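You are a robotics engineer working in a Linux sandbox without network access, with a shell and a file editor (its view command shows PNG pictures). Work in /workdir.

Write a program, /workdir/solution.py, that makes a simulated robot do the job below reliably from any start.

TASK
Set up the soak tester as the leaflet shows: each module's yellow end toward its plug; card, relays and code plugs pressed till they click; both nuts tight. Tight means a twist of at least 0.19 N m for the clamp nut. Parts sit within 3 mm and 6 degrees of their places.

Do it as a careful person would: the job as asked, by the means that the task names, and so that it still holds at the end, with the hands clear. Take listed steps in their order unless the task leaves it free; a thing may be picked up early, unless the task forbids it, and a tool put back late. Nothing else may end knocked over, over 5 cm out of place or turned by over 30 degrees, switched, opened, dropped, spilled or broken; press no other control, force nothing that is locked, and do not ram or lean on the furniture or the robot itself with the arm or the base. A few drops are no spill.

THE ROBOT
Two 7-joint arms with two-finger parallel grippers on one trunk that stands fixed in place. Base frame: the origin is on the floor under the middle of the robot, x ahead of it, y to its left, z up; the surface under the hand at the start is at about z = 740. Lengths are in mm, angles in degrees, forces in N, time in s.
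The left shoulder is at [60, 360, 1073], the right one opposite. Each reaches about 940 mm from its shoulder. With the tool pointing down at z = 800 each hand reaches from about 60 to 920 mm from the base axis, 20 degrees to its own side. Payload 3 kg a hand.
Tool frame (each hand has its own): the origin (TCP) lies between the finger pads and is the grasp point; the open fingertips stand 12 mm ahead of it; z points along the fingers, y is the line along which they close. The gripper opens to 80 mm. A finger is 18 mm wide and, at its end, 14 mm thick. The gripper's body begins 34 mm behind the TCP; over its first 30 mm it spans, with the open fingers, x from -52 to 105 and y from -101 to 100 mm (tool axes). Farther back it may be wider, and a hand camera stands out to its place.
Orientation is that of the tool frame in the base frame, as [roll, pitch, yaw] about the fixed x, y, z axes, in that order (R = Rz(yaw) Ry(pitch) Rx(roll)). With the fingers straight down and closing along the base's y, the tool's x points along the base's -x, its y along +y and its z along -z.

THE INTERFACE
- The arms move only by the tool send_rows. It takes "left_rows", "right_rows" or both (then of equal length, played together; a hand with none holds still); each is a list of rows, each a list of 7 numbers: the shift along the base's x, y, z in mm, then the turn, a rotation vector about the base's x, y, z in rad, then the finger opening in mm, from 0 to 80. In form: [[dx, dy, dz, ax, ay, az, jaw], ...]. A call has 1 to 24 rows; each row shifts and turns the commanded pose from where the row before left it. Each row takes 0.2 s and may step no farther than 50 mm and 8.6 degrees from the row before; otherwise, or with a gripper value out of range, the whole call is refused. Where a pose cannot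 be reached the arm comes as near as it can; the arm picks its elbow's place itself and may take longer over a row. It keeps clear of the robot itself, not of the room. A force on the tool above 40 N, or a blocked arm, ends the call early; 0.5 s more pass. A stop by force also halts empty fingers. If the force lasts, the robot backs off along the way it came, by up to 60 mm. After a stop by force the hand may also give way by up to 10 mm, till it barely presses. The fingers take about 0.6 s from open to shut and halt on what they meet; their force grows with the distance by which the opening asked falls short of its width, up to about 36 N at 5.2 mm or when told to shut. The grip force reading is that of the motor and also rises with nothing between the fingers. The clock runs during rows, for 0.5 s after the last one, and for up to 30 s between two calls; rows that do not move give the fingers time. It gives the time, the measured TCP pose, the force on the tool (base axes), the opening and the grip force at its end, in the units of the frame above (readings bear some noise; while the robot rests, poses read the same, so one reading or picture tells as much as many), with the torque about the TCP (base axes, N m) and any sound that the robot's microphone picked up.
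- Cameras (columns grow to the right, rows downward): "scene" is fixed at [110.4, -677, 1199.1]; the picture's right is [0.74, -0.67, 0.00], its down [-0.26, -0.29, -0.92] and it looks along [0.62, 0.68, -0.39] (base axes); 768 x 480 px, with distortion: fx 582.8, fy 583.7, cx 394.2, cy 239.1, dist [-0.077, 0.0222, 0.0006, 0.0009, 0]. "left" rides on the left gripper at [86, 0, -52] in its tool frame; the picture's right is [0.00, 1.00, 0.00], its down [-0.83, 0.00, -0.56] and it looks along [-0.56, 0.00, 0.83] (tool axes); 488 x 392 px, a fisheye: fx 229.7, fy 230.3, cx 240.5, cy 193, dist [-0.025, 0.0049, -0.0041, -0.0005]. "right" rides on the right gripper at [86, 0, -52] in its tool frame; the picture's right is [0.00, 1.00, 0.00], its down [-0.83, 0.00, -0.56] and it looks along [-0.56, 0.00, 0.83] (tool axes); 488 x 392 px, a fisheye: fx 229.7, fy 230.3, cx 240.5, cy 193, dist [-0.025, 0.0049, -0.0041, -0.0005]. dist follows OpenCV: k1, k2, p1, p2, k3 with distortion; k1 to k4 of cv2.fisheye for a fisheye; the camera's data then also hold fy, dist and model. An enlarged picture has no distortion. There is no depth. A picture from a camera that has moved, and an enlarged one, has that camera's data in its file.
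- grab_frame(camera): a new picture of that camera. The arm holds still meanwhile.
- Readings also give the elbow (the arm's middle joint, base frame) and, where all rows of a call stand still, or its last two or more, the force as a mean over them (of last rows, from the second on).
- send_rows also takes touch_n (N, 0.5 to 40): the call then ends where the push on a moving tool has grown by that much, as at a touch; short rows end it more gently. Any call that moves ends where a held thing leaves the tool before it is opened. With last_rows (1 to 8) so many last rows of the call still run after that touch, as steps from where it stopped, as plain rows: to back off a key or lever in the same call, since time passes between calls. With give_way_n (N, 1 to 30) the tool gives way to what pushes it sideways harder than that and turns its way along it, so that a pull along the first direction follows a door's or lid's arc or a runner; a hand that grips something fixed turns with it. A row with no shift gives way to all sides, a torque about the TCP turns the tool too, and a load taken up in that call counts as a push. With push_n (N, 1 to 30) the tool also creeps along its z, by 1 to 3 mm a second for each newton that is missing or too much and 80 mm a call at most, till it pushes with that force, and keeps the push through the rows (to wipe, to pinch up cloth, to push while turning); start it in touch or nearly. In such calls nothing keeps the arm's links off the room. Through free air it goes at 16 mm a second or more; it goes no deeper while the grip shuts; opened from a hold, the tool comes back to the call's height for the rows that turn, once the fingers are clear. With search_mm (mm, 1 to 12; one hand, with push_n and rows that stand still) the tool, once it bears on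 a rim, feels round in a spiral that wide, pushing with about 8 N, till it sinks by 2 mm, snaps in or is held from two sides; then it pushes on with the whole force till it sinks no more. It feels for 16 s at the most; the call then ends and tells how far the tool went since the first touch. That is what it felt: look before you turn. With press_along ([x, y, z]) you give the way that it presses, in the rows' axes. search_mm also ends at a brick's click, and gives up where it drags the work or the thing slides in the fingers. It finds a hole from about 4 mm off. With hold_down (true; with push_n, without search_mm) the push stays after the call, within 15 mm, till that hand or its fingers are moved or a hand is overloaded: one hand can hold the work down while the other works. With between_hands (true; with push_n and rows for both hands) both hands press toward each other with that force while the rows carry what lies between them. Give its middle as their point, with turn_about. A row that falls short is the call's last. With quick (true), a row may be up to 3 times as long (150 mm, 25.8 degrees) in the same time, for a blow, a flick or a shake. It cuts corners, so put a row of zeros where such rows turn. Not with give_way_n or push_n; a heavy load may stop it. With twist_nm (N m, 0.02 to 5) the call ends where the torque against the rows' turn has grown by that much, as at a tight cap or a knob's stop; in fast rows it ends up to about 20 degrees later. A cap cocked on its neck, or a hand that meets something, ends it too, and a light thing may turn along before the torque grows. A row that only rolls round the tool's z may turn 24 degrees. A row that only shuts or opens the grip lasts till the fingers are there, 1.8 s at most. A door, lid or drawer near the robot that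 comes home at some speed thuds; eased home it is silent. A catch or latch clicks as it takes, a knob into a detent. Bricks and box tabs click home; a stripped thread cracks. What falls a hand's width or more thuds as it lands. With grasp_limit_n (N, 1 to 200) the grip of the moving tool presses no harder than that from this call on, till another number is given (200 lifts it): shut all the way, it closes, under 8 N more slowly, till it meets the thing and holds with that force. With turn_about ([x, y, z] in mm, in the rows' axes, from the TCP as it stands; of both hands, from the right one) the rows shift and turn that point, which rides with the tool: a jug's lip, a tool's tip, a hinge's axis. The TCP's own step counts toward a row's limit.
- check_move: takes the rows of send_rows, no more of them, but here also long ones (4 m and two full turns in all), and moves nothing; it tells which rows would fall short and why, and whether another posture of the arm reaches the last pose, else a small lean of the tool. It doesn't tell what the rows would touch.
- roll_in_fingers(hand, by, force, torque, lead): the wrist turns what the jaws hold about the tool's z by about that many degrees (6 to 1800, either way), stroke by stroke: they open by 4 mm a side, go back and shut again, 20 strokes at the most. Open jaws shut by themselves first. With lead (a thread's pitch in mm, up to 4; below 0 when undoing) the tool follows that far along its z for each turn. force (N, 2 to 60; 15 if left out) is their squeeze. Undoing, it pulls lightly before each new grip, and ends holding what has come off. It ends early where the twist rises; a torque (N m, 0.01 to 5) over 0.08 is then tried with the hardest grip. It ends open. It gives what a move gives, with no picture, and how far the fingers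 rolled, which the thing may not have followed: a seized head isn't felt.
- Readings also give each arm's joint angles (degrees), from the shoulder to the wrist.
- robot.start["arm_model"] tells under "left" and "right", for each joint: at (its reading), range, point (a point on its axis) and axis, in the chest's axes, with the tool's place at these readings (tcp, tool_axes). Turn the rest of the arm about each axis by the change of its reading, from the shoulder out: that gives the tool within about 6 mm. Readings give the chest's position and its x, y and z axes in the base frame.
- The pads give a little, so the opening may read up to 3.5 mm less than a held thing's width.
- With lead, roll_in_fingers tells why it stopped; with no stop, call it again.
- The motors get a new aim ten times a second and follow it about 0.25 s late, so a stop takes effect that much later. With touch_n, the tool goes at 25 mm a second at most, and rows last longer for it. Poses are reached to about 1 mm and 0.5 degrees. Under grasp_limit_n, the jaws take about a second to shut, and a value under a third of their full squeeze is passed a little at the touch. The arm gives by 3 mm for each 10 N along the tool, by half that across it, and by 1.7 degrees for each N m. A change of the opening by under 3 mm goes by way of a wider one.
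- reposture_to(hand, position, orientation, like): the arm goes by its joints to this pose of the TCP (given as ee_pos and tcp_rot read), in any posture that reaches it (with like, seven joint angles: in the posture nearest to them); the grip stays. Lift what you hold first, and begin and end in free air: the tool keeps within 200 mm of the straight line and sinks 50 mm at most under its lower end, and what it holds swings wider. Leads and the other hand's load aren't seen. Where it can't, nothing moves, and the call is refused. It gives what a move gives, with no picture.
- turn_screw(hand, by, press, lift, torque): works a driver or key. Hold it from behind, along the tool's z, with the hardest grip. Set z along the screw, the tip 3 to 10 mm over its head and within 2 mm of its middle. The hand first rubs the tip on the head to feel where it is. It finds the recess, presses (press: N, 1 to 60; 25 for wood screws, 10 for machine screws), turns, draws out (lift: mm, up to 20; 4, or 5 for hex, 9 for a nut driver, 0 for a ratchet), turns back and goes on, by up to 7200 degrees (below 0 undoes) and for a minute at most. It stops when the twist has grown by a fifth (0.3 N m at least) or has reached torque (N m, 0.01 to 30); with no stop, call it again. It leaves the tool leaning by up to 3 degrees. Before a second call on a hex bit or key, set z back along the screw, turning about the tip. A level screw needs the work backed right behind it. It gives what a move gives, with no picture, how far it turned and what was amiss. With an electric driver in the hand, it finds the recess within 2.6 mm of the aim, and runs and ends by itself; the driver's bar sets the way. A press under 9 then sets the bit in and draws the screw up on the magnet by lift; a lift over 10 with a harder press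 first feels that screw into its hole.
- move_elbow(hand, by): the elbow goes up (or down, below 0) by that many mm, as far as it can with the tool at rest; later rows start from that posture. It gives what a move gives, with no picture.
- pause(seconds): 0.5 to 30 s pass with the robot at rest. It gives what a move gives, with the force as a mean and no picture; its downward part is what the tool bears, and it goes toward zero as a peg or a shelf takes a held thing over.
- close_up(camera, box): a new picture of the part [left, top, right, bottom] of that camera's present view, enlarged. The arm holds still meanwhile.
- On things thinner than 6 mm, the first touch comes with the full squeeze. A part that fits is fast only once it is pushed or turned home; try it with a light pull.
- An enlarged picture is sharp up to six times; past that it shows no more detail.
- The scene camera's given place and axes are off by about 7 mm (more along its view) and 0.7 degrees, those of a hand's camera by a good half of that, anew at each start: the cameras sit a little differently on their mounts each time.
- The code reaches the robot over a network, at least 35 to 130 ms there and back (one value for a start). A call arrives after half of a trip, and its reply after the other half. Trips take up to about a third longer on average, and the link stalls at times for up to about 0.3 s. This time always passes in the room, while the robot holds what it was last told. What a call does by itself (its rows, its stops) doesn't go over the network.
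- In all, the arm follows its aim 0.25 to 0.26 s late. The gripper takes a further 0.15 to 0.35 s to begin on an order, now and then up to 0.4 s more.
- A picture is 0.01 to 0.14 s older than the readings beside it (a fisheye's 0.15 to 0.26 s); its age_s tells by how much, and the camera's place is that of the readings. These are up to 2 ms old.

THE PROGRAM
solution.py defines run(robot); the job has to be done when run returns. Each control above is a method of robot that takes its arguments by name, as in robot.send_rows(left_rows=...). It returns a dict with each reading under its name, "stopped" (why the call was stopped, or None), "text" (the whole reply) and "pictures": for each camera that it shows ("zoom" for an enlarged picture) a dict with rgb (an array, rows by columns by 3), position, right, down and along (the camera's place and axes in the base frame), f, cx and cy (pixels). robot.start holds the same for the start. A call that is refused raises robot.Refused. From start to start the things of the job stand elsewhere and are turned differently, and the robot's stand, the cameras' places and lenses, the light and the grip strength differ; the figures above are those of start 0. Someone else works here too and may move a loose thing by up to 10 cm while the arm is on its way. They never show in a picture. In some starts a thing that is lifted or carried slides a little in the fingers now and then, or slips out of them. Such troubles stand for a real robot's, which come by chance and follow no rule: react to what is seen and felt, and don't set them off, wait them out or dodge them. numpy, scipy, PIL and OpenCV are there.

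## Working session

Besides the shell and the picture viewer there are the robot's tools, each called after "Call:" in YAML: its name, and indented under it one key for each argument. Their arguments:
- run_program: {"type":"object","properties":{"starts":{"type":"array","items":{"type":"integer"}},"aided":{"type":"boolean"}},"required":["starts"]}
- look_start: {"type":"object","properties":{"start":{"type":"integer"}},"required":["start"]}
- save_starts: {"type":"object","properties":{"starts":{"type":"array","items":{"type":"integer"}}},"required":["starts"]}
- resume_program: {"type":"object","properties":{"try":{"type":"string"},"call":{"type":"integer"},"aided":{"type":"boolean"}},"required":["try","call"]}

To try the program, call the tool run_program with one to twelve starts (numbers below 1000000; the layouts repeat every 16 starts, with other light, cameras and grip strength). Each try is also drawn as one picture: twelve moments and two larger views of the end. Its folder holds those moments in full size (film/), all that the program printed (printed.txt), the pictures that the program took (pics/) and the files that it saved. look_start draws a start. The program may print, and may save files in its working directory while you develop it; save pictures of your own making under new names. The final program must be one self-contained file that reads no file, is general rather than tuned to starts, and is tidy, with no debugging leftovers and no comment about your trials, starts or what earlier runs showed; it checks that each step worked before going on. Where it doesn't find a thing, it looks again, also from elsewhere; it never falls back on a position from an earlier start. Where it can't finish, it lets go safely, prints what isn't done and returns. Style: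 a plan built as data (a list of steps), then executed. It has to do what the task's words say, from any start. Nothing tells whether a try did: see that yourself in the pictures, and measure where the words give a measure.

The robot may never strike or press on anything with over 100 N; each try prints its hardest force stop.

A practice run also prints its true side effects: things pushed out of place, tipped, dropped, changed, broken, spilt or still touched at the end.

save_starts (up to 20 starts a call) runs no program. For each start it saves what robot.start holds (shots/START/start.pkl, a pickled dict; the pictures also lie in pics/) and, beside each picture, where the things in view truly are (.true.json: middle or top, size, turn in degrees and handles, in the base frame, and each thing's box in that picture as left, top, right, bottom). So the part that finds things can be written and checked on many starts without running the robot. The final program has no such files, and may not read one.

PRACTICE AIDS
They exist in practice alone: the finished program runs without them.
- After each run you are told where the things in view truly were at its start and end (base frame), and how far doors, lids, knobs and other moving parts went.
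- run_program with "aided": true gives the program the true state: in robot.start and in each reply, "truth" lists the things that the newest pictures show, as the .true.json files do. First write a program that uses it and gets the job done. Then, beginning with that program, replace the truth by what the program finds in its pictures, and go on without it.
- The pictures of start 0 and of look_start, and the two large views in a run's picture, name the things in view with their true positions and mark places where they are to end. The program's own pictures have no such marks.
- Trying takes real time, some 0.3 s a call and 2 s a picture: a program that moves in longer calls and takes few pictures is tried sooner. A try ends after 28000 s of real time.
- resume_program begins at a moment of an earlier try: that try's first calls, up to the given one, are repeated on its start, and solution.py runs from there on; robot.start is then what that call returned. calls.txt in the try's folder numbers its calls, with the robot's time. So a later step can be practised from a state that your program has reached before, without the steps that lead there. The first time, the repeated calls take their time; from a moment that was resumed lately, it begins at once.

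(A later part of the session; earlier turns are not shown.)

```bash
cd /workdir && cat src/c_strays.py src/d_plan.py
```

```text
# ---------------------------------------------------------------- parts that lie anyhow

def paint_of(kind, count=200):
    """Points all over the part, by their colour, each with its outward normal."""
    random, pieces = np.random.default_rng(0), [shape for shape in kind.shapes if shape.colour]
    hulls = [ConvexHull(np.vstack([shape.corners, shape.corners - 2.5 * np.array(shape.facing or (0, 0, 0))]))
             for shape in pieces]
    total, paint = sum(hull.area for hull in hulls), {}
    for shape, hull in zip(pieces, hulls):
        triangles = hull.points[hull.simplices]
        areas = np.linalg.norm(np.cross(*(triangles[:, 1:] - triangles[:, :1]).transpose(1, 0, 2)), axis=1)
        chosen = np.searchsorted(np.cumsum(areas), np.arange(0.5, count * hull.area / total) * 2 * total / count)
        chosen = np.minimum(chosen, len(areas) - 1)
        points = np.einsum('nk,nkd->nd', random.dirichlet((1, 1, 1), len(chosen)), triangles[chosen])
        normals = hull.equations[chosen, :3]
        bare = normals @ shape.facing > 0.5 if shape.facing else np.ones(len(points), bool)
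        for other in hulls:
            if other is not hull:
                bare &= (points @ other.equations[:, :3].T + other.equations[:, 3]).max(1) > 0
        paint[shape.colour] = np.vstack([paint.get(shape.colour, np.zeros((0, 6))), np.c_[points, normals][bare]])
    return paint


PAINT = {kind: paint_of(kind) for kind in KINDS}


def over_plate(point):
    return PLATE.distance(point[None] * [1, 1, 0])[0] < 1


def depth_in_ground(points):
    """How far each point is within the bench or the tester's plate."""
    inside = (PLATE.half - np.abs(points - PLATE.pose[:3, 3]))[..., :2].min(-1)
    return np.maximum(np.maximum(np.minimum(inside, -points[..., 2]), BENCH - points[..., 2]), 0)


def evidence(view, kind, point, known, solids):
    """For each of the part's colours a picture that speaks for or against the part showing there.

    It is near 0 where a known thing has that colour or may hide the part.
    """
    grid = np.mgrid[:view.size[1]:8, :view.size[0]:8][::-1].transpose(1, 2, 0) + 3.5
    level = view.on_level(grid.reshape(-1, 2), point[2])
    hidden = np.min([box.entry(view.eye, level, 0.5) for box in solids + view.hand()], axis=0) < 1
    against = cv2.resize(0.7 * (hidden.reshape(grid.shape[:2]) - 1.0), view.size)
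    return {colour: np.where(view.colour(colour), (1 - 0.9 * view.covered(known[colour]))
                             * (1 - 0.6 * view.covered(BARE_METAL * (colour == 'white'))), against).astype(np.float32)
            for colour in PAINT[kind]}


def paint_search(views, kind, point, known, solids):
    """Poses near a point at which the part covers as much of its colours in the views as it can."""
    random, middle = np.random.default_rng(0), kind.box.pose[:3, 3]
    pictures = [evidence(view, kind, point, known, solids) for view in views]

    def scores(turns, places, maps):
        total, axes = np.zeros(len(places)), turns.as_matrix().transpose(0, 2, 1)
        for colour, paint in PAINT[kind].items():
            points, normals = (paint[:, :3] - middle) @ axes + places[:, None], paint[:, 3:] @ axes
            total -= 0.3 * len(views) * np.maximum(depth_in_ground(points) - 0.5, 0).sum(1)
            for view, picture in zip(views, maps):
                sight = (view.eye - point) / np.linalg.norm(view.eye - point)
                q = view.project(points.reshape(-1, 3)).astype(np.float32).reshape(len(places), -1, 2)
                total += (cv2.remap(picture[colour], q, None, cv2.INTER_LINEAR) * np.maximum(normals @ sight, 0)).sum(1)
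        return total

    strides = np.maximum(np.array(kind.size) / 20, 0.8)
    twists = np.minimum(0.3 / np.maximum(np.roll(strides, 1), np.roll(strides, 2)), 0.15)
    turns = Rotation.random(1200, random_state=0)
    if kind is BAR:
        turns = Rotation.from_euler('yxz', random.normal(size=(1200, 3)) * [15, 5, 180], degrees=True)
    places = point + turns.apply(random.normal(size=(1200, 3)) * 4 * strides)
    for size, rounds, keep in ((4, 8, 500), (2.5, 12, 200), (1.5, 20, 80), (0.7, 30, 80)):
        maps = [{colour: cv2.GaussianBlur(image, (0, 0), 0.4 * size * max(view.pixels_per_mm(point), 3))
                 for colour, image in picture.items()} for view, picture in zip(views, pictures)]
        best = scores(turns, places, maps)
        for _ in range(rounds):
            jolt = random.normal(size=(2, len(best), 3)) * size * random.uniform(0, 1, (2, len(best), 1))
            tried = turns * Rotation.from_rotvec(twists * jolt[0]), places + turns.apply(strides * jolt[1])
            score = scores(*tried, maps)
            better = (score > best)[:, None]
            turns = Rotation.from_quat(np.where(better, tried[0].as_quat(), turns.as_quat()))
            places, best = np.where(better, tried[1], places), np.maximum(score, best)
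        order = np.argsort(-best)[:keep]
        turns, places, best = turns[order], places[order], best[order]
    poses = []
    for v, place, score in zip(turns.as_rotvec(), places, best):
        pose = shift(*place) @ turn(*np.degrees(v)) @ shift(*-middle)
        if score > 0.6 * best[0] > 0 and not any(alike(kind, pose, other) for other in poses):
            poses.append(pose)
    return poses[:12]


def alike(kind, a, b):
    return any(angle_between(a @ turn(z=yaw), b) < 15 for yaw in kind.turns) and gap(a, b) < 5


def mix_ups(kind, pose):
    """The other ways in which the part would fill about the same space."""
    poses = [pose]
    for v in Rotation.create_group('O').as_rotvec(degrees=True):
        other = pose @ kind.box.pose @ turn(*v) @ inverse(kind.box.pose)
        if (np.abs(np.abs(turn(*v)[:3, :3]) @ kind.size - kind.size).max() < 3.5
                and not any(alike(kind, other, p) for p in poses)):
            poses.append(other)
    return poses


def grounded(kind, pose):
    return shift(z=BENCH - apply(pose, SKINS[kind])[:, 2].min()) @ pose


def resting(kind, point):
    """Poses in which the part lies on one of its faces, on the plate or the bench, round a point."""
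    ground = shift(z=-BENCH if over_plate(point) else 0)
    poses = [turn(z=yaw) @ lie for lie in (turn(), turn(x=90), turn(y=90)) for yaw in range(0, 180, 15)]
    return [ground @ grounded(kind, shift(*(point - kind.middle(pose))) @ pose) for pose in poses]


def levelled(kind, pose):
    """The pose after the part has tipped about its middle onto the face that it would come to lie on."""
    faces = np.eye(3)[:1] if kind is CARD else np.eye(3)
    up = pose[:3, :3] @ max([*faces, *-faces], key=lambda axis: pose[2, :3] @ axis)
    slant = np.degrees(np.cross(up, UP) / np.sinc(np.arccos(min(up[2], 1)) / np.pi))
    return shift(*kind.middle(pose)) @ turn(*slant) @ shift(*-kind.middle(pose)) @ pose


def locate(views, kind, point, known, solids):
    """The pose of a part that lies anyhow near a point, or None. Its edges tell which way up it is."""
    def best_of(poses):
        fits = [fit(views, kind, pose, (3, 3, 3, 8, 8, 8), (4, 2, 1, 0.6, 0.4), solids) for pose in poses]
        fits = [found for found in fits if depth_in_ground(apply(found.pose, SKINS[kind])).max() < 3]
        log('  locate', kind.name, *[f'{f.count}/{f.share:.2f}/{tilt_of(f.pose):.0f}' for f in sorted(fits, key=lambda f: -f.count * f.share ** 2)[:2]], end='')  #DBG
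        return max(fits, key=lambda found: found.count * found.share ** 2, default=Fit(shift(*point)))

    poses = paint_search(views, kind, point, known, solids)
    found = best_of(mix_ups(kind, best_of(poses).pose))
    if poses and found.share < 0.8 and kind is not BAR:
        found = best_of([found.pose, *mix_ups(kind, best_of(resting(kind, kind.middle(poses[0]))).pose)])
    if found.share < 0.55:
        return None
    pose = min((found.pose @ turn(z=yaw) for yaw in (range(90) if kind is NUT else [0])), key=lambda p: abs(p[2, 1]))
    flat = fit(views, kind, levelled(kind, pose), (3, 3, 3, 0.01, 0.01, 8), (2, 1, 0.6, 0.4), solids)
    lies_flat = kind is not CARD and angle_between(pose, levelled(kind, pose)) < 9 and flat.count > 0.88 * found.count
    return flat.pose if lies_flat else pose


def odd_patches(views, kind, known):
    """Points where the views show a patch of a part's main colours that no known thing accounts for.

    Each comes with a measure of how unlike the part it is; a white one on bare metal may be a gleam.
    """
    area = np.prod(sorted(kind.size)[1:]) * (0.3 if kind is CARD else 0.8)
    for view, colour in product(views, ('green', 'white') if kind is CARD else [kind.colour]):
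        scale = view.pixels_per_mm(view.on_level(view.size / 2, 0)[0])
        explained = cv2.dilate(view.covered(known[colour] + view.hand()[:-1]), np.ones((int(2 * scale) * 2 + 1,) * 2))
        mask = cv2.morphologyEx(view.colour(colour) & ~explained, cv2.MORPH_OPEN, np.ones((int(scale) * 2 + 1,) * 2))
        count, labels, stats, middles = cv2.connectedComponentsWithStats(mask)
        on_metal = np.bincount(labels.ravel(), view.covered(BARE_METAL).ravel(), count) * (colour == 'white')
        for pixels, gleaming, middle in zip(stats[1:, 4], on_metal[1:], middles[1:]):
            point = view.on_level(middle, 9)[0]
            if not over_plate(point):
                point = view.on_level(middle, BENCH + 8)[0]
            unlike = abs(np.log(pixels / view.pixels_per_mm(point) ** 2 / area))
            if on_bench(point) and unlike < 2.3:
                yield point, unlike + 2 * gleaming / pixels + 2 * (point[0] < -215)


# ---------------------------------------------------------------- grips, clearance and routes

@dataclass
class Handling:
    """How a kind of part is held and put in.

    tips: heights of the fingertips over its underside, the best first; offsets: shifts of the grip
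    along the pads; entry: how far over its seat it first meets its guides; drop: from how far over
    its seat it may be let go.
    """
    tips: tuple
    entry: float
    offsets: tuple = (0,)
    drop: float = 0.0
    clicks: bool = False
    rolls: tuple = (0,)


HANDLING = {SOCKET: Handling((3, 5), 7.2, (0, 6, -6), drop=3.0),
            MODULE: Handling((2.8,), 2.8, (0, 3, -3), drop=0.75),
            CARD: Handling((28,), 6.5, clicks=True),
            RELAY: Handling((6, 10, 14.5), 6.7, (0, 3, -3), clicks=True),
            BAR: Handling((17,), STUD_TOP, (0, 25, -25, 50, -50, 70, -70, 90, -90), rolls=(0, 8, 14, 20, 26, 30)),
            NUT: Handling((4, 8), STUD_TOP - 34),
            **{kind: Handling((4, 8, 12), 6.7, (0, 3, -3), clicks=True) for kind in PLUGS}}


@dataclass
class Grip:
    """The tool's pose in a part's frame, the width between the pads and what speaks against it.

    A rough grip will do for carrying but not for putting in. A rolled one holds the part by two of
    its edges, and the hand comes and goes at that slant.
    """
    tool: np.ndarray
    width: float
    cost: float
    rough: bool

    def back(self, pose, height):
        """The tool's pose when it is drawn back from a part at this pose."""
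        across = pose[:3, :3] @ self.tool[:3, 1]
        way = UP - across * across[2]
        return shift(*way * height / way[2])

    def centred(self, held):
        """The pose in the hand after the pads have squared the part up and brought it to their middle."""
        middle = apply(held, self.tool[:3, 3])
        squaring = np.degrees(np.cross(held[:3, :3] @ self.tool[:3, 1], [0, 1, 0]))
        return shift(middle[0], 0, middle[2]) @ turn(*squaring) @ shift(*-middle) @ held


def grips_of(kind):
    how, grips = HANDLING[kind], []
    yaws = (0, 90, 180, 270)[:{1: 4, 2: 2}.get(len(kind.turns), 1)]
    leans = (0, 4, 8, 12, 16, 20, 25, 30, 35, 40)
    for yaw, lean, tip, offset, roll in product(yaws, {*leans, *(-a for a in leans)}, how.tips, how.offsets,
                                                {*how.rolls, *(-a for a in how.rolls)}):
        width = kind.size[1 if yaw % 180 == 0 else 0]
        if width > 70 or (kind is BAR and abs(lean) > 8):
            continue
        a = np.radians(abs(lean))
        height = tip + TIP * np.cos(a) + 9 * np.sin(a)
        tool = turn(z=yaw) @ shift(offset, 0, height) @ turn(x=roll) @ tool_pose((0, 0, 0), 0, lean)
        cost = ((lean / 12) ** 2 + (roll / 10) ** 2 + 8 * (tip - how.tips[0]) / (kind.size[2] - tip)
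                + 14 * abs(offset) / max(kind.size[:2]))
        rough = bool(roll or abs(offset) > 30 or kind is NUT and lean)
        grips.append(Grip(tool, width + min(abs(roll) / 7, 2.6), cost, rough))
    return sorted(grips, key=lambda grip: grip.cost)


def grips_all_round(kind, pose):
    """Grips from above across any two of a part's faces that stand about upright at this pose."""
    grips, shifts = [], np.array(list(product(np.arange(-9, 9.1, 1.5), np.arange(0, 20, 1.5))))
    pieces = [box for box in kind.solids if box.half.prod() > 0.2 * kind.solids[0].half.prod()]
    pieces += [CARD.box] * (kind is CARD)
    for piece, (across, first, second) in product(pieces, (np.roll(np.eye(3), k, axis=0) for k in range(3))):
        width, centre = 2 * across @ piece.half, piece.pose[:3, 3]
        if not 6 < width < 70 or abs(pose[2, :3] @ across) > 0.5:
            continue
        face = np.array(list(product(np.arange(-29.5, 30), repeat=2))) @ [first, second]
        for side in (-0.5, 0.5):
            face = face[np.min([box.distance(centre + face + side * width * across) for box in kind.solids], 0) < 0.45]
        for sign, angle in product((1, -1), np.radians(range(0, 360, 5))):
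            along, axes = first * np.cos(angle) + second * np.sin(angle), shift(*centre)
            axes[:3, :3] = np.c_[np.cross(sign * across, along), sign * across, along]
            if pose[2, :3] @ along > -0.5:
                continue
            spots = face @ axes[:3, [0, 2]]
            touched = (np.abs(spots + shifts[:, None] - [0, 3]) < 9).all(2)
            for (x, z), area, moment in zip(shifts, touched.sum(1), touched @ spots):
                if area >= 24:
                    cost = 400 / min(area, 160) + np.linalg.norm(moment) / area / 2 + (x / 8) ** 2 + abs(centre[1]) / 20
                    grips.append(Grip(axes @ shift(-x, 0, -z), width, cost, True))
    return grips


def skin(box, spacing):
    """Points all over a block's faces."""
    grids = [np.linspace(-1, 1, int(np.ceil(2 * h / spacing)) + 1) for h in box.half]
    points = np.stack(np.meshgrid(*grids), -1).reshape(-1, 3)
    return apply(box.pose, points[np.abs(points).max(1) > 0.999] * box.half)


def hand_skin():
    """Points on the hand: place when shut, side that they open to, and berth to give."""
    rows = []
    for box in fingers(0):
        points = skin(box, 3.5)
        berth = 0.0 if box.pose[2, 3] > 0 else 0.5
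        rows.append(np.c_[points, np.tile([np.sign(box.pose[1, 3]), berth], (len(points), 1))])
    for box in [*PALM, WRIST]:
        points = skin(box, 7)
        points = points[box.distance(points) < 3]
        rows.append(np.c_[points, np.tile([0, 3.0], (len(points), 1))])
    return np.vstack(rows)


HAND = hand_skin()
HAND_CORNERS = np.vstack([np.c_[box.corners(), np.full(8, berth)]
                          for boxes, berth in ((fingers(30), 0.0), (PALM, 3.0)) for box in boxes])
GRIPS = {kind: grips_of(kind) for kind in KINDS}
SKINS = {kind: np.vstack([skin(box, 4) for box in kind.solids]) for kind in KINDS}


def room_round(points, berths, solids, enough):
    """The least clearance between the points and the bench or solids, as far as it is under enough."""
    least = min(enough, np.min(points[:, 2] - BENCH - berths))
    for box in solids:
        near = (np.abs(points - box.pose[:3, 3]) < np.abs(box.pose[:3, :3]) @ box.half + enough + 3).all(1)
        if near.any():
            least = min(least, np.min(box.distance(points[near]) - berths[near]))
    return least


def room_for_hand(tool, opening, solids, enough=5.0):
    points = apply(tool, HAND[:, :3] + np.outer(HAND[:, 3], [0, opening / 2, 0]))
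    near = [box for box in solids if np.linalg.norm(box.pose[:3, 3] - tool[:3, 3]) - np.linalg.norm(box.half) < 200]
    top = max([BENCH] + [box.pose[2, 3] + np.abs(box.pose[2, :3]) @ box.half for box in near])
    low = points[:, 2] < top + enough + 3
    return room_round(points[low], HAND[low, 4], near, enough) if low.any() else enough


def room_for_part(kind, pose, solids, enough=5.0):
    points = apply(pose, SKINS[kind])
    return room_round(points, np.zeros(len(points)), solids, enough)


@dataclass(eq=False)
class Part:
    kind: Kind
    pose: np.ndarray
    seated: bool = False

    @property
    def astray(self):
        """Whether it neither stands on the bench nor sits in its seat."""
        return not self.seated and (tilt_of(self.pose) > 6 or self.pose[2, 3] > BENCH + 9)


@dataclass
class Leg:
    """One carry: the arm takes the part at its start pose with a grip and brings it to the goal.

    The play is by how much wider than the grip the fingers are as they come down.
    """
    cost: float
    arm: Arm
    part: Part
    grip: Grip
    start: np.ndarray
    goal: np.ndarray
    final: bool
    play: float = 9.0


def stance(arm, kind, grip, pose, solids, at_seat):
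    """The cost of holding a part at a pose with this grip, and the best of the part's like turns."""
    best = (np.inf, None)
    lift, play = (HANDLING[kind].drop, 4) if at_seat else (0, 7)
    for yaw in kind.turns:
        turned = pose @ turn(z=yaw)
        tool = turned @ grip.tool
        if arm.reaches(tool):
            cost = (max(arm.stretch(tool)[0] - 700, 0) / 6) ** 2 + (yaw_of(tool @ DOWN) / 80) ** 2
            if cost < best[0]:
                room = room_for_hand(shift(z=lift) @ tool, grip.width + play, solids)
                if room >= 0.5 and cost + 6 / room - 1.2 < best[0]:
                    best = (cost + 6 / room - 1.2, turned)
    return best


def best_leg(arms, part, goal, solids, final, bound):
    """The cheapest carry of a part to a goal, if one costs less than the bound."""
    best = None
    for grip, arm in product(GRIPS[part.kind], arms):
        if grip.cost >= bound:
            break
        if final and grip.rough:
            continue
        if not any(arm.reaches(goal @ turn(z=yaw) @ grip.tool) for yaw in part.kind.turns[:2]):
            continue
        taking, start = stance(arm, part.kind, grip, part.pose, solids, False)
        if grip.cost + taking < bound:
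            putting, end = stance(arm, part.kind, grip, goal, solids, final)
            if grip.cost + taking + putting < bound:
                bound = grip.cost + taking + putting
                best = Leg(bound, arm, part, grip, start, end, final)
    return best


def free_spots(kind, solids, near):
    """A few places on the bench in front of the tester with room for the part, the handiest first."""
    spots = []
    for x, y in product(range(-190 if kind is not BAR else -150, -100, 20), range(-180, 181, 20)):
        pose = shift(x, y, BENCH)
        points = apply(pose, SKINS[kind][::5])
        room = min(box.distance(points).min() for box in solids)
        if room > 12:
            spots.append((np.hypot(x - near[0], y - near[1]) / 12 - min(room, 42), pose))
    chosen = []
    for _, pose in sorted(spots, key=lambda spot: spot[0]):
        if len(chosen) < 4 and all(gap(pose, other) > 55 for other in chosen):
            chosen.append(pose)
    return chosen


def settling(kind, up):
    """The cost of letting a part go with this direction of its own upward: the quarter turns that it
    then still lacks, and how far it tips before it lies. The card has to lie with its chips up."""
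    if kind is CARD:
        return np.inf if abs(up[0]) < 0.08 or up[2] < -0.2 else 40 * (up[0] > 0) + 15 * (1 - abs(up[0]))
    _, aside, down = np.argsort(np.abs(up))
    slant = np.arccos(min(abs(up[down]), 1)) / np.arctan2(kind.size[aside], kind.size[down])
    if slant > 0.55 or kind is BAR and abs(up[1]) > 0.05:
        return np.inf
    return 40 * (1 - np.sign(up[2]) * (down == 2)) + 30 * slant ** 2


@cache
def ways_to_lie(kind, axis):
    """Poses on the bench, turned about one of the part's axes, and what it costs to let it go in each."""
    poses = [turn(x=90 * (axis == 2)) @ turn(*np.eye(3)[axis] * angle) for angle in range(0, 360, 5)]
    poses = [grounded(kind, shift(*-kind.middle(pose)) @ pose) for pose in poses]
    return np.array(poses), np.array([settling(kind, pose[2, :3]) for pose in poses])


def strain(tools):
    """The cost of the hand's lean and nearness to the bench at each of these poses."""
    room = (tools[:, 2, :3] @ HAND_CORNERS[:, :3].T - HAND_CORNERS[:, 3]).min(1) + tools[:, 2, 3] - BENCH
    return np.where((room > 0.8) & (tools[:, 2, 2] < -0.48), 6 * (1 + tools[:, 2, 2]) + 3 / np.clip(room, 0.8, 3), np.inf)


def best_way_to_lie(kind, grip):
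    poses, costs = ways_to_lie(kind, int(np.abs(grip.tool[:3, 1]).argmax()))
    costs = costs + strain(poses @ grip.tool)
    return costs.min(), poses[costs.argmin()]


def places_to_lie(arm, kind, grip, lying, solids, near):
    """Free places for a part that is let go at this slant, with room for the hand, the handiest first."""
    places = []
    for x, y, yaw in product((-190, -160, -130), range(-240, 241, 40), range(0, 360, 30)):
        pose = shift(x, y) @ turn(z=yaw) @ lying
        tool = pose @ grip.tool
        if arm.reaches(tool, 690):
            awkward = abs(arm.stretch(tool)[0] - 590) / 40 + abs(arm.stretch(tool)[1] + 40) / 60
            places.append((np.hypot(x - near[0], y - near[1]) / 60 + awkward, pose))
    for berth in (45, 25, 10):
        for _, pose in sorted(places, key=lambda place: place[0]):
            points = apply(pose, SKINS[kind][::5])
            if (points[:, 0].min() > -235 and min(box.distance(points).min() for box in solids) > berth
                    and room_for_hand(shift(z=5) @ pose @ grip.tool, grip.width + 7, solids, 6) > 5):
                yield pose


def best_play(part, grip, solids):
    """The most room that the fingers can have on both their sides as they come down round a part,
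    and by how much wider than the grip they are opened for it."""
    solids = solids + [box.at(part.pose) for box in part.kind.solids]
    best = (-np.inf, None)
    for play in (8, 6, 4):
        if best[0] < play / 2 - 0.6:
            best = max(best, (room_for_hand(part.pose @ grip.tool, grip.width + play, solids), play))
    return best


def righting_legs(arms, part, solids):
    """Carries that bring a part to a free place and as near to upright as the hand's lean allows."""
    kind, options = part.kind, []
    for grip in grips_all_round(kind, part.pose):
        cost = grip.cost + strain((part.pose @ grip.tool)[None])[0]
        if cost < np.inf and any(arm.reaches(part.pose @ grip.tool) for arm in arms):
            letting_go, lying = best_way_to_lie(kind, grip)
            options.append((cost + letting_go, grip, lying))
    legs = []
    for cost, grip, lying in sorted(options, key=lambda option: option[0]):
        if cost > min([leg.cost for leg in legs], default=1e9):
            break
        if room_for_hand(part.pose @ grip.tool, grip.width + 4, solids, 0.6) > 0.5:
            room, play = best_play(part, grip, solids)
            legs += [Leg(cost + 10 / room, arm, part, grip, part.pose, lying, False, play)
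                     for arm in arms if room >= 0.5 and arm.reaches(part.pose @ grip.tool)]
    for leg in sorted(legs, key=lambda leg: leg.cost):
        for goal in islice(places_to_lie(leg.arm, kind, leg.grip, leg.goal, solids, part.pose[:2, 3]), 12):
            yield replace(leg, goal=goal)


def flat_card_leg(arms, part, seat, solids):
    """A carry of a fallen card straight to its slot: the hand leans one way here and the other way there."""
    best, bound = None, np.inf
    for grip in grips_all_round(CARD, part.pose):
        ends = np.array([part.pose, seat]) @ grip.tool
        cost = grip.cost + strain(ends).sum()
        for arm in arms:
            if grip.width > 55 and cost < bound and all(map(arm.reaches, ends)):
                rooms = np.array([room_for_hand(tool, grip.width + 8, solids) for tool in ends])
                if rooms.min() >= 0.5 and cost + (3 / rooms).sum() < bound:
                    bound = cost + (3 / rooms).sum()
                    best = Leg(bound, arm, part, grip, part.pose, seat, True, 8)
    return best
```

```bash
cd /workdir && sed -n 1,330p src/e_cell.py
```

```text
# ---------------------------------------------------------------- the work

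@dataclass
class Step:
    """One item of the plan; its action is the name of a method of the cell."""
    action: str
    name: str
    kind: Kind
    seat: np.ndarray


NUT_SEATS = (('left', shift(STUD_X, STUD_Y, 34)), ('right', shift(STUD_X, -STUD_Y, 34)))
PLAN = ([Step('install', f'socket {n}', SOCKET, shift(0, y)) for n, y in enumerate(CHANNELS, 1)]
        + [Step('install', f'module {n}', MODULE, shift(0, y, 8.2)) for n, y in enumerate(CHANNELS, 1)]
        + [Step('install', 'card', CARD, shift(SLOT_X, 0, 2.5))]
        + [Step('install', f'relay {n}', RELAY, shift(RELAY_X, y)) for n, y in enumerate(CHANNELS, 1)]
        + [Step('install', kind.name, kind, shift(PLUG_X, y)) for kind, y in zip(PLUGS, CHANNELS)]
        + [Step('install', 'clamp bar', BAR, shift(STUD_X))]
        + [Step('install', f'{side} nut', NUT, seat) for side, seat in NUT_SEATS]
        + [Step('tighten', f'{side} nut', NUT, seat) for side, seat in NUT_SEATS[::-1]])

ATTEMPTS, CARRIES = 10, 7
HAND_OVER_COST = 14.0
SEARCH = ((0, 0), (1.1, 0), (-1.1, 0), (0, 0.9), (0, -0.9), (2.2, 0), (-2.2, 0),
          (1.2, 1.1), (-1.2, -1.1), (1.2, -1.1), (-1.2, 1.1), (3.3, 0), (-3.3, 0))
NUT_LEAD, NUT_TORQUES = 1.25, (0.34, 0.28, 0.24, 0.24)
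SURVEYS = (((-100, 130, 226), (-100, 330, 226)),
           ((-60, 50, 200), (-60, 240, 200), (-70, 440, 200)),
           ((-140, 90, 260), (-140, 390, 260)))


@dataclass
class Load:
    """A part in the fingers: its pose in the tool's frame, how well it fitted that, and the opening."""
    leg: Leg
    held: np.ndarray
    share: float
    width: float


def sits(kind, pose, seat):
    """Whether a part at this pose is in its seat."""
    offs = [inverse(seat) @ pose @ turn(z=yaw) for yaw in kind.turns]
    return any(np.hypot(*off[:2, 3]) < 2 and off[2, 3] < 1.3
               and (tilt_of(off) if kind is NUT else np.linalg.norm(turn_of(off))) < 3.5 for off in offs)


class Cell:
    """The two arms and what is known of the things on the bench."""

    def __init__(self, robot):
        self.arms = [Arm(robot, 'left'), Arm(robot, 'right')]
        self.parts, self.holder, self.leaflet = [], [], []
        self.busy, self.load, self.lost_near = None, None, {}

    def solids(self, without=None):
        return (TESTER + self.holder + self.leaflet
                + [box.at(part.pose) for part in self.parts if part is not without for box in part.kind.solids])

    def by_colour(self, without=None):
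        """The blocks of the known things, by the colours that they may show."""
        known = defaultdict(lambda: [Box(box.pose, box.half + 14) for box in self.leaflet])
        known['green'] += [PLATE]
        for colour in ('black', 'dark'):
            known[colour] += TESTER[1:] + self.holder
        for part in self.parts:
            for colour in PAINT[part.kind] if part is not without else ():
                known[colour].append(part.kind.box.at(part.pose))
        return known

    def loose(self, kind):
        return [part for part in self.parts if part.kind is kind and not part.seated]

    def missing(self, kind):
        return (sum(step.kind is kind and step.action == 'install' for step in PLAN)
                - sum(part.kind is kind for part in self.parts))

    def lose(self, part, pose):
        """Forgets a part whose pose is no longer sure, but for where to look for it."""
        self.parts.remove(part)
        self.lost_near[part.kind] = part.kind.middle(pose)

    # ---- moving about

    def park(self, arm):
        place = [480, 470 * arm.side, 1020]
        goal = inverse(arm.frame) @ tool_pose(place)
        with suppress(OutOfReach):
            arm.move(shift(z=max(0, goal[2, 3] - 160 - arm.aim[2, 3])) @ arm.aim, goal, step=45)
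        if arm.twisted() or gap(arm.aim, goal) > 10:
            log('  REPOSTURE', arm.name, arm.reading('joint angles').round())  #DBG
            arm.command('reposture_to', hand=arm.name, position=place, orientation=[180, 0, 180], like=list(POSTURE))
            arm.restart()

    def use(self, arm):
        """One arm works at a time; the other waits at the side."""
        if self.busy and (self.busy is not arm or arm.twisted()):
            self.park(self.busy)
        self.busy = arm

    def travel(self, arm, goal, jaw=None):
        """Goes up, across and down; a load is carried no higher than it has to be."""
        load = self.load
        solids = self.solids(load and load.leg.part)
        opening = load.width if load else max(arm.reading('width'), jaw or 0)
        if jaw and room_for_hand(arm.aim, opening, solids) < 4:
            arm.move(shift(z=45) @ arm.aim, step=20)
        start = arm.aim

        def clear(stops, berth):
            return all(room_for_hand(pose, opening, solids, berth + 1) > berth
                       and (not load or room_for_part(load.leg.part.kind, pose @ load.held, solids, 7) > 6)
                       for a, b in zip(stops, stops[1:]) for pose in
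                       arm.between(a, b, np.linspace(0, 1, int(max(gap(a, b) / 8, angle_between(a, b) / 4)) + 2)))

        def way(height, corner):
            a, b = (shift(z=max(0, height - pose[2, 3])) @ pose for pose in (start, goal))
            if not corner:
                return [a, b]
            middle = arm.between(a, b, [0.5])[0]
            middle[:2, 3] = (a[0, 3], b[1, 3]) if a[0, 3] < b[0, 3] else (b[0, 3], a[1, 3])
            return [a, middle, b]

        if not load and gap(start, goal) < 150 and clear([start, goal], 6):
            arm.move(goal, step=25, jaw=jaw)
            return
        lowest = min(start[2, 3], goal[2, 3])
        if load and gap(start, goal) > 30:
            lowest = max(lowest, BENCH + 24 + goal[2, 3] - load.leg.part.kind.corners(goal @ load.held)[:, 2].min())
        for height, corner in product(np.arange(lowest, 240, 6), (False, True) if load else (False,)):
            stops = way(height, corner)
            if clear(stops, 6 if load else 20):
                break
        else:
            stops = way(140, False)
        stops = [start, *stops, goal]
        arm.move(*(b for a, b in zip(stops, stops[1:]) if gap(a, b) > 0.1 or b is goal),
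                 step=25 if load else 40, jaw=jaw)

    # ---- looking

    def prepare(self):
        """Each hand finds the tester and learns its camera's place and its fingers' reach."""
        for arm in self.arms:
            self.park(arm)
        for arm in self.arms:
            self.use(arm)
            for x, y in ((680, 110), (640, 0), (680, 250), (600, 150)):
                arm.move(tool_pose([x, y * arm.side, 980]))
                arm.gain = bench_gain(arm.picture())
                tester = find_tester(arm.picture())
                if tester is not None:
                    break
            else:
                raise Trouble('the tester is not to be seen')
            arm.work_in(tester)
            for attempt in range(3):
                try:
                    calibrate(arm)
                    gauge_fingers(arm)
                    break
                except Trouble:
                    if attempt == 2:
                        raise
                    arm.move(shift(z=60) @ arm.aim, step=20)

    def survey(self, round_number=0):
        """Looks the bench over with both hands and notes the upright loose parts anew. Returns the views."""
        seen, wide = [], []
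        for arm in sorted(self.arms, key=lambda a: a is not self.busy):
            self.use(arm)
            zooms = []
            for x, y, z in SURVEYS[round_number % len(SURVEYS)]:
                self.travel(arm, tool_pose([x, y * arm.side, z]), jaw=80)
                wide.append(arm.picture())
                zooms += [arm.close_up(prism(rect(middle, y * arm.side, depth, 270), BENCH), 0)
                          for middle, depth in ((-140, 200), (60, 240))]
            seen.append((zooms, wide[-len(zooms) // 2:]))
        self.leaflet = self.leaflet or [box for box in [find_leaflet(wide)] if box]
        before = [part for part in self.parts if not (part.seated or part.astray)]
        self.parts = [part for part in self.parts if part.seated]
        dump('survey', 'bar', [v for zooms, whole in seen for v in zooms + whole], [(p.kind.name, p.pose) for p in before + self.parts])  #DBG
        for kind in KINDS:
            level = BENCH + (6 if kind is CARD else 0)
            solids = [PLATE] + [box.at(part.pose) for part in self.parts for box in part.kind.solids]
            solids += self.holder * (kind is not CARD)
            last_seen = [part.pose for part in before if part.kind is kind]
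            found = [f for zooms, whole in seen if self.missing(kind)
                     for f in recognise(zooms + whole * (kind is BAR), kind, level, solids, last_seen)]
            for f in distinct(found, kind)[:self.missing(kind)]:
                self.parts.append(Part(kind, f.pose))
                if kind is CARD and CARD not in self.lost_near:
                    self.holder = [HOLDER.at(shift(*f.pose[:3, 3]) @ turn(z=yaw_of(f.pose)))]
        log('survey', round_number, {k.name: self.missing(k) for k in KINDS if self.missing(k)}, [b.pose[:2, 3] for b in self.leaflet])  #DBG
        return [view for zooms, _ in seen for view in zooms]

    def take_stock(self, kind, round_number):
        """Surveys the bench, and looks closely at whatever may be a lost part of this kind."""
        for part in self.loose(kind):
            if part.astray:
                self.lose(part, part.pose)
        undisturbed = [part.pose for part in self.loose(kind)]
        views = self.survey(round_number)
        near = [self.lost_near[kind]] if kind in self.lost_near else []
        for part in self.loose(kind):
            if near and all(gap(part.pose, pose) > 3 for pose in undisturbed):
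                self.review(part)
        if not self.missing(kind):
            return
        spots = []
        for spot, _ in sorted(odd_patches(views, kind, self.by_colour()),
                              key=lambda patch: patch[1] + sum(np.linalg.norm(patch[0] - p) for p in near) / 80):
            if all(np.linalg.norm(spot - other) > max(kind.size) for other in spots):
                spots.append(spot)
        log('  odd', near, spots[:6])  #DBG
        for spot in spots[:3] + near:
            pose = self.examine(kind, spot) if self.missing(kind) else None
            if pose is not None:
                self.parts.append(Part(kind, pose))

    def look_round(self, point, size):
        """Close views of a spot from four sides, by the hand that gets the farthest round it."""
        solids, best = self.solids(), (np.inf, None, [])
        for arm in self.arms:
            options = []
            for yaw, lean, ahead, back in product(range(-135, 136, 45), (0, 15, 30), (0, 40, 80), (0, 50)):
                tool = tool_pose(point, yaw, lean) @ shift(-ahead, 0, -70 - 0.8 * min(size, 120) - back)
                ray = (tool @ MOUNT)[:3, 3] - point
                ray /= np.linalg.norm(ray)
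                if ray[2] > 0.57 and arm.reaches(tool, 700) and room_for_hand(tool, 80, solids, 21) > 20:
                    options.append((tool, ray, back / 250))
            chosen = sorted(options, key=lambda option: option[1][2] - option[2])[-1:]
            while len(chosen) < min(4, len(options)):
                chosen.append(min(options, key=lambda option: max(option[1] @ c[1] for c in chosen) + option[2]))
            bunching = sum(a[1] @ b[1] for a, b in combinations(chosen, 2)) - 0.1 * (arm is self.busy)
            if len(chosen) == 4 and bunching < best[0]:
                best = (bunching, arm, [option[0] for option in chosen])
        _, arm, tools = best
        views = []
        for tool in sorted(tools, key=lambda tool: arm.stretch(tool)[1]):
            self.use(arm)
            with suppress(OutOfReach):
                self.travel(arm, tool, jaw=80)
            views.append(arm.close_up(prism(circle(*point[:2], size + 24), point[2]), 14))
        return views

    def examine(self, kind, point, part=None):
        """The pose of a part that lies anyhow near a point, or None if no new one is there."""
        views, solids = self.look_round(point, max(kind.size)), self.solids(part)
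        dump('examine', kind.name, views, (point, [(p.kind.name, p.pose) for p in self.parts if p is not part]))  #DBG
        pose = locate(views, kind, point, self.by_colour(part), solids) if views else None
        log(' ->', None if pose is None else (kind.middle(pose), pose[2, :3], round(yaw_of(pose))), 'call', CALLS[0])  #DBG
        if pose is None or any(box.distance(kind.middle(pose)[None])[0] < -1 for box in solids):
            return None
        return pose

    def review(self, part):
        """Sees which way up a part lies that may have tumbled."""
        pose = self.examine(part.kind, part.kind.middle(part.pose), part)
        part.pose = part.pose if pose is None else pose

    def viewpoints(self, arm, kind, pose, hover, solids):
        """Two poses over the hover pose from which the part is seen from well apart."""
        corners = kind.corners(pose)
        axes, rays = turn(z=yaw_of(hover @ DOWN)), []
        for ahead, aside, up in product((-20, 10, 40, 70), (0, 50, -50), np.array([35, 70]) + 0.4 * max(kind.size)):
            tool = shift(*apply(axes, [ahead, aside, up])) @ hover
            lens = arm.lens(tool)
            if (arm.reaches(tool) and lens.inside(lens.project(corners), 12).all()
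                    and room_for_hand(tool, 80, solids, 16) > 15):
                ray = lens.eye - corners.mean(0)
                rays.append((tool, ray / np.linalg.norm(ray)))
        if len(rays) < 2:
            return [shift(z=up) @ hover for up in (90, 45)]
        last = (hover @ MOUNT)[:3, 3] - corners.mean(0)
        last /= np.linalg.norm(last)
        a, b = min(combinations(rays, 2), key=lambda p: max(p[0][1] @ p[1][1], p[0][1] @ last, p[1][1] @ last)
                   - 0.05 * max(p[0][1][2], p[1][1][2]))
        return sorted((a[0], b[0]), key=lambda tool: -tool[2, 3])

    def measure(self, views, part, pose, reaches):
        """The pose of a part that lies about, from close views."""
        kind = part.kind
        lean = 0.15 if kind is not CARD and angle_between(part.pose, levelled(kind, part.pose)) < 1.5 else 3
        yaw = 0.01 if kind is NUT and abs(pose[2, 2]) > 0.99 else 15
        spread = (6, 6, 1 if len(views) > 1 else 0.1, lean, lean, yaw)
        found = max((fit(views, kind, pose, spread, reaches[k:], self.solids(part)) for k in range(len(reaches) - 1)),
                    key=lambda found: found.count)
        log('  seen', len(views), (found.pose - pose)[:3, 3], round(found.share, 2), round(found.last_share, 2), 'z', round(found.pose[2, 3], 1))  #DBG
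        doubtful = found.share < 0.7 and kind is not BAR and coloured(views[0], kind, found.pose) < 0.15
        if doubtful or found.share < 0.55 or found.last_share < 0.42:
            dump('miss', kind.name, views, pose)  #DBG
            raise Trouble(f'the {kind.name} is not where it was')
        return found.pose

    def look_in_hand(self, view, part, held, reaches=(4, 2, 1, 0.6, 0.4), pivoting=False):
        """The part's pose in the tool's frame. One view doesn't tell its distance, so it is taken to
        have slid straight up or down, unless it may have turned between the pads too."""
        about = view.tool if part.kind is BAR else view.tool @ held @ part.kind.box.pose
        axes = shift(*about[:3, 3]) @ turn(z=yaw_of(view.tool @ DOWN))
        spread = (1, 0.5, 3, 0.3, 6, 0.7) if pivoting or part.kind is BAR else (0.02, 0.5, 3, 0.3, 0.02, 0.5)
        found = fit([view], part.kind, view.tool @ held, spread, reaches, self.solids(part), axes)
        return replace(found, pose=inverse(view.tool) @ found.pose)

    # ---- choosing the way

    def toward_seat(self, parts, step):
        """The next carry of one of these parts: straight to the seat, or to a spot for a better grip."""
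        best, bound = None, np.inf
        parts = [part for part in parts if tilt_of(part.pose) < 30]
        for part in parts:
            leg = best_leg(self.arms, part, step.seat, self.solids(part), True, bound)
            best, bound = (leg, leg.cost) if leg else (best, bound)
        if not parts or step.kind is CARD or bound < HAND_OVER_COST:
            return best
        for spot in free_spots(step.kind, self.solids(), (-120, step.seat[1, 3] / 2 + 40 * (step.kind is not NUT))):
            second = best_leg(self.arms, Part(step.kind, spot), step.seat, self.solids(), True, bound - HAND_OVER_COST)
            for part in parts if second else ():
                rest = second.cost + HAND_OVER_COST
                leg = best_leg(self.arms, part, spot, self.solids(part), False, 2 * (bound - rest))
                best, bound = (leg, leg.cost / 2 + rest) if leg else (best, bound)
        return best

    def from_lying(self, part, step):
        """The next carry of a part that has fallen over or is hemmed in; it has to be able to go on from there."""
        kind, solids = part.kind, self.solids(part)
        leg = flat_card_leg(self.arms, part, step.seat, solids) if kind is CARD else None
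        if leg:
```

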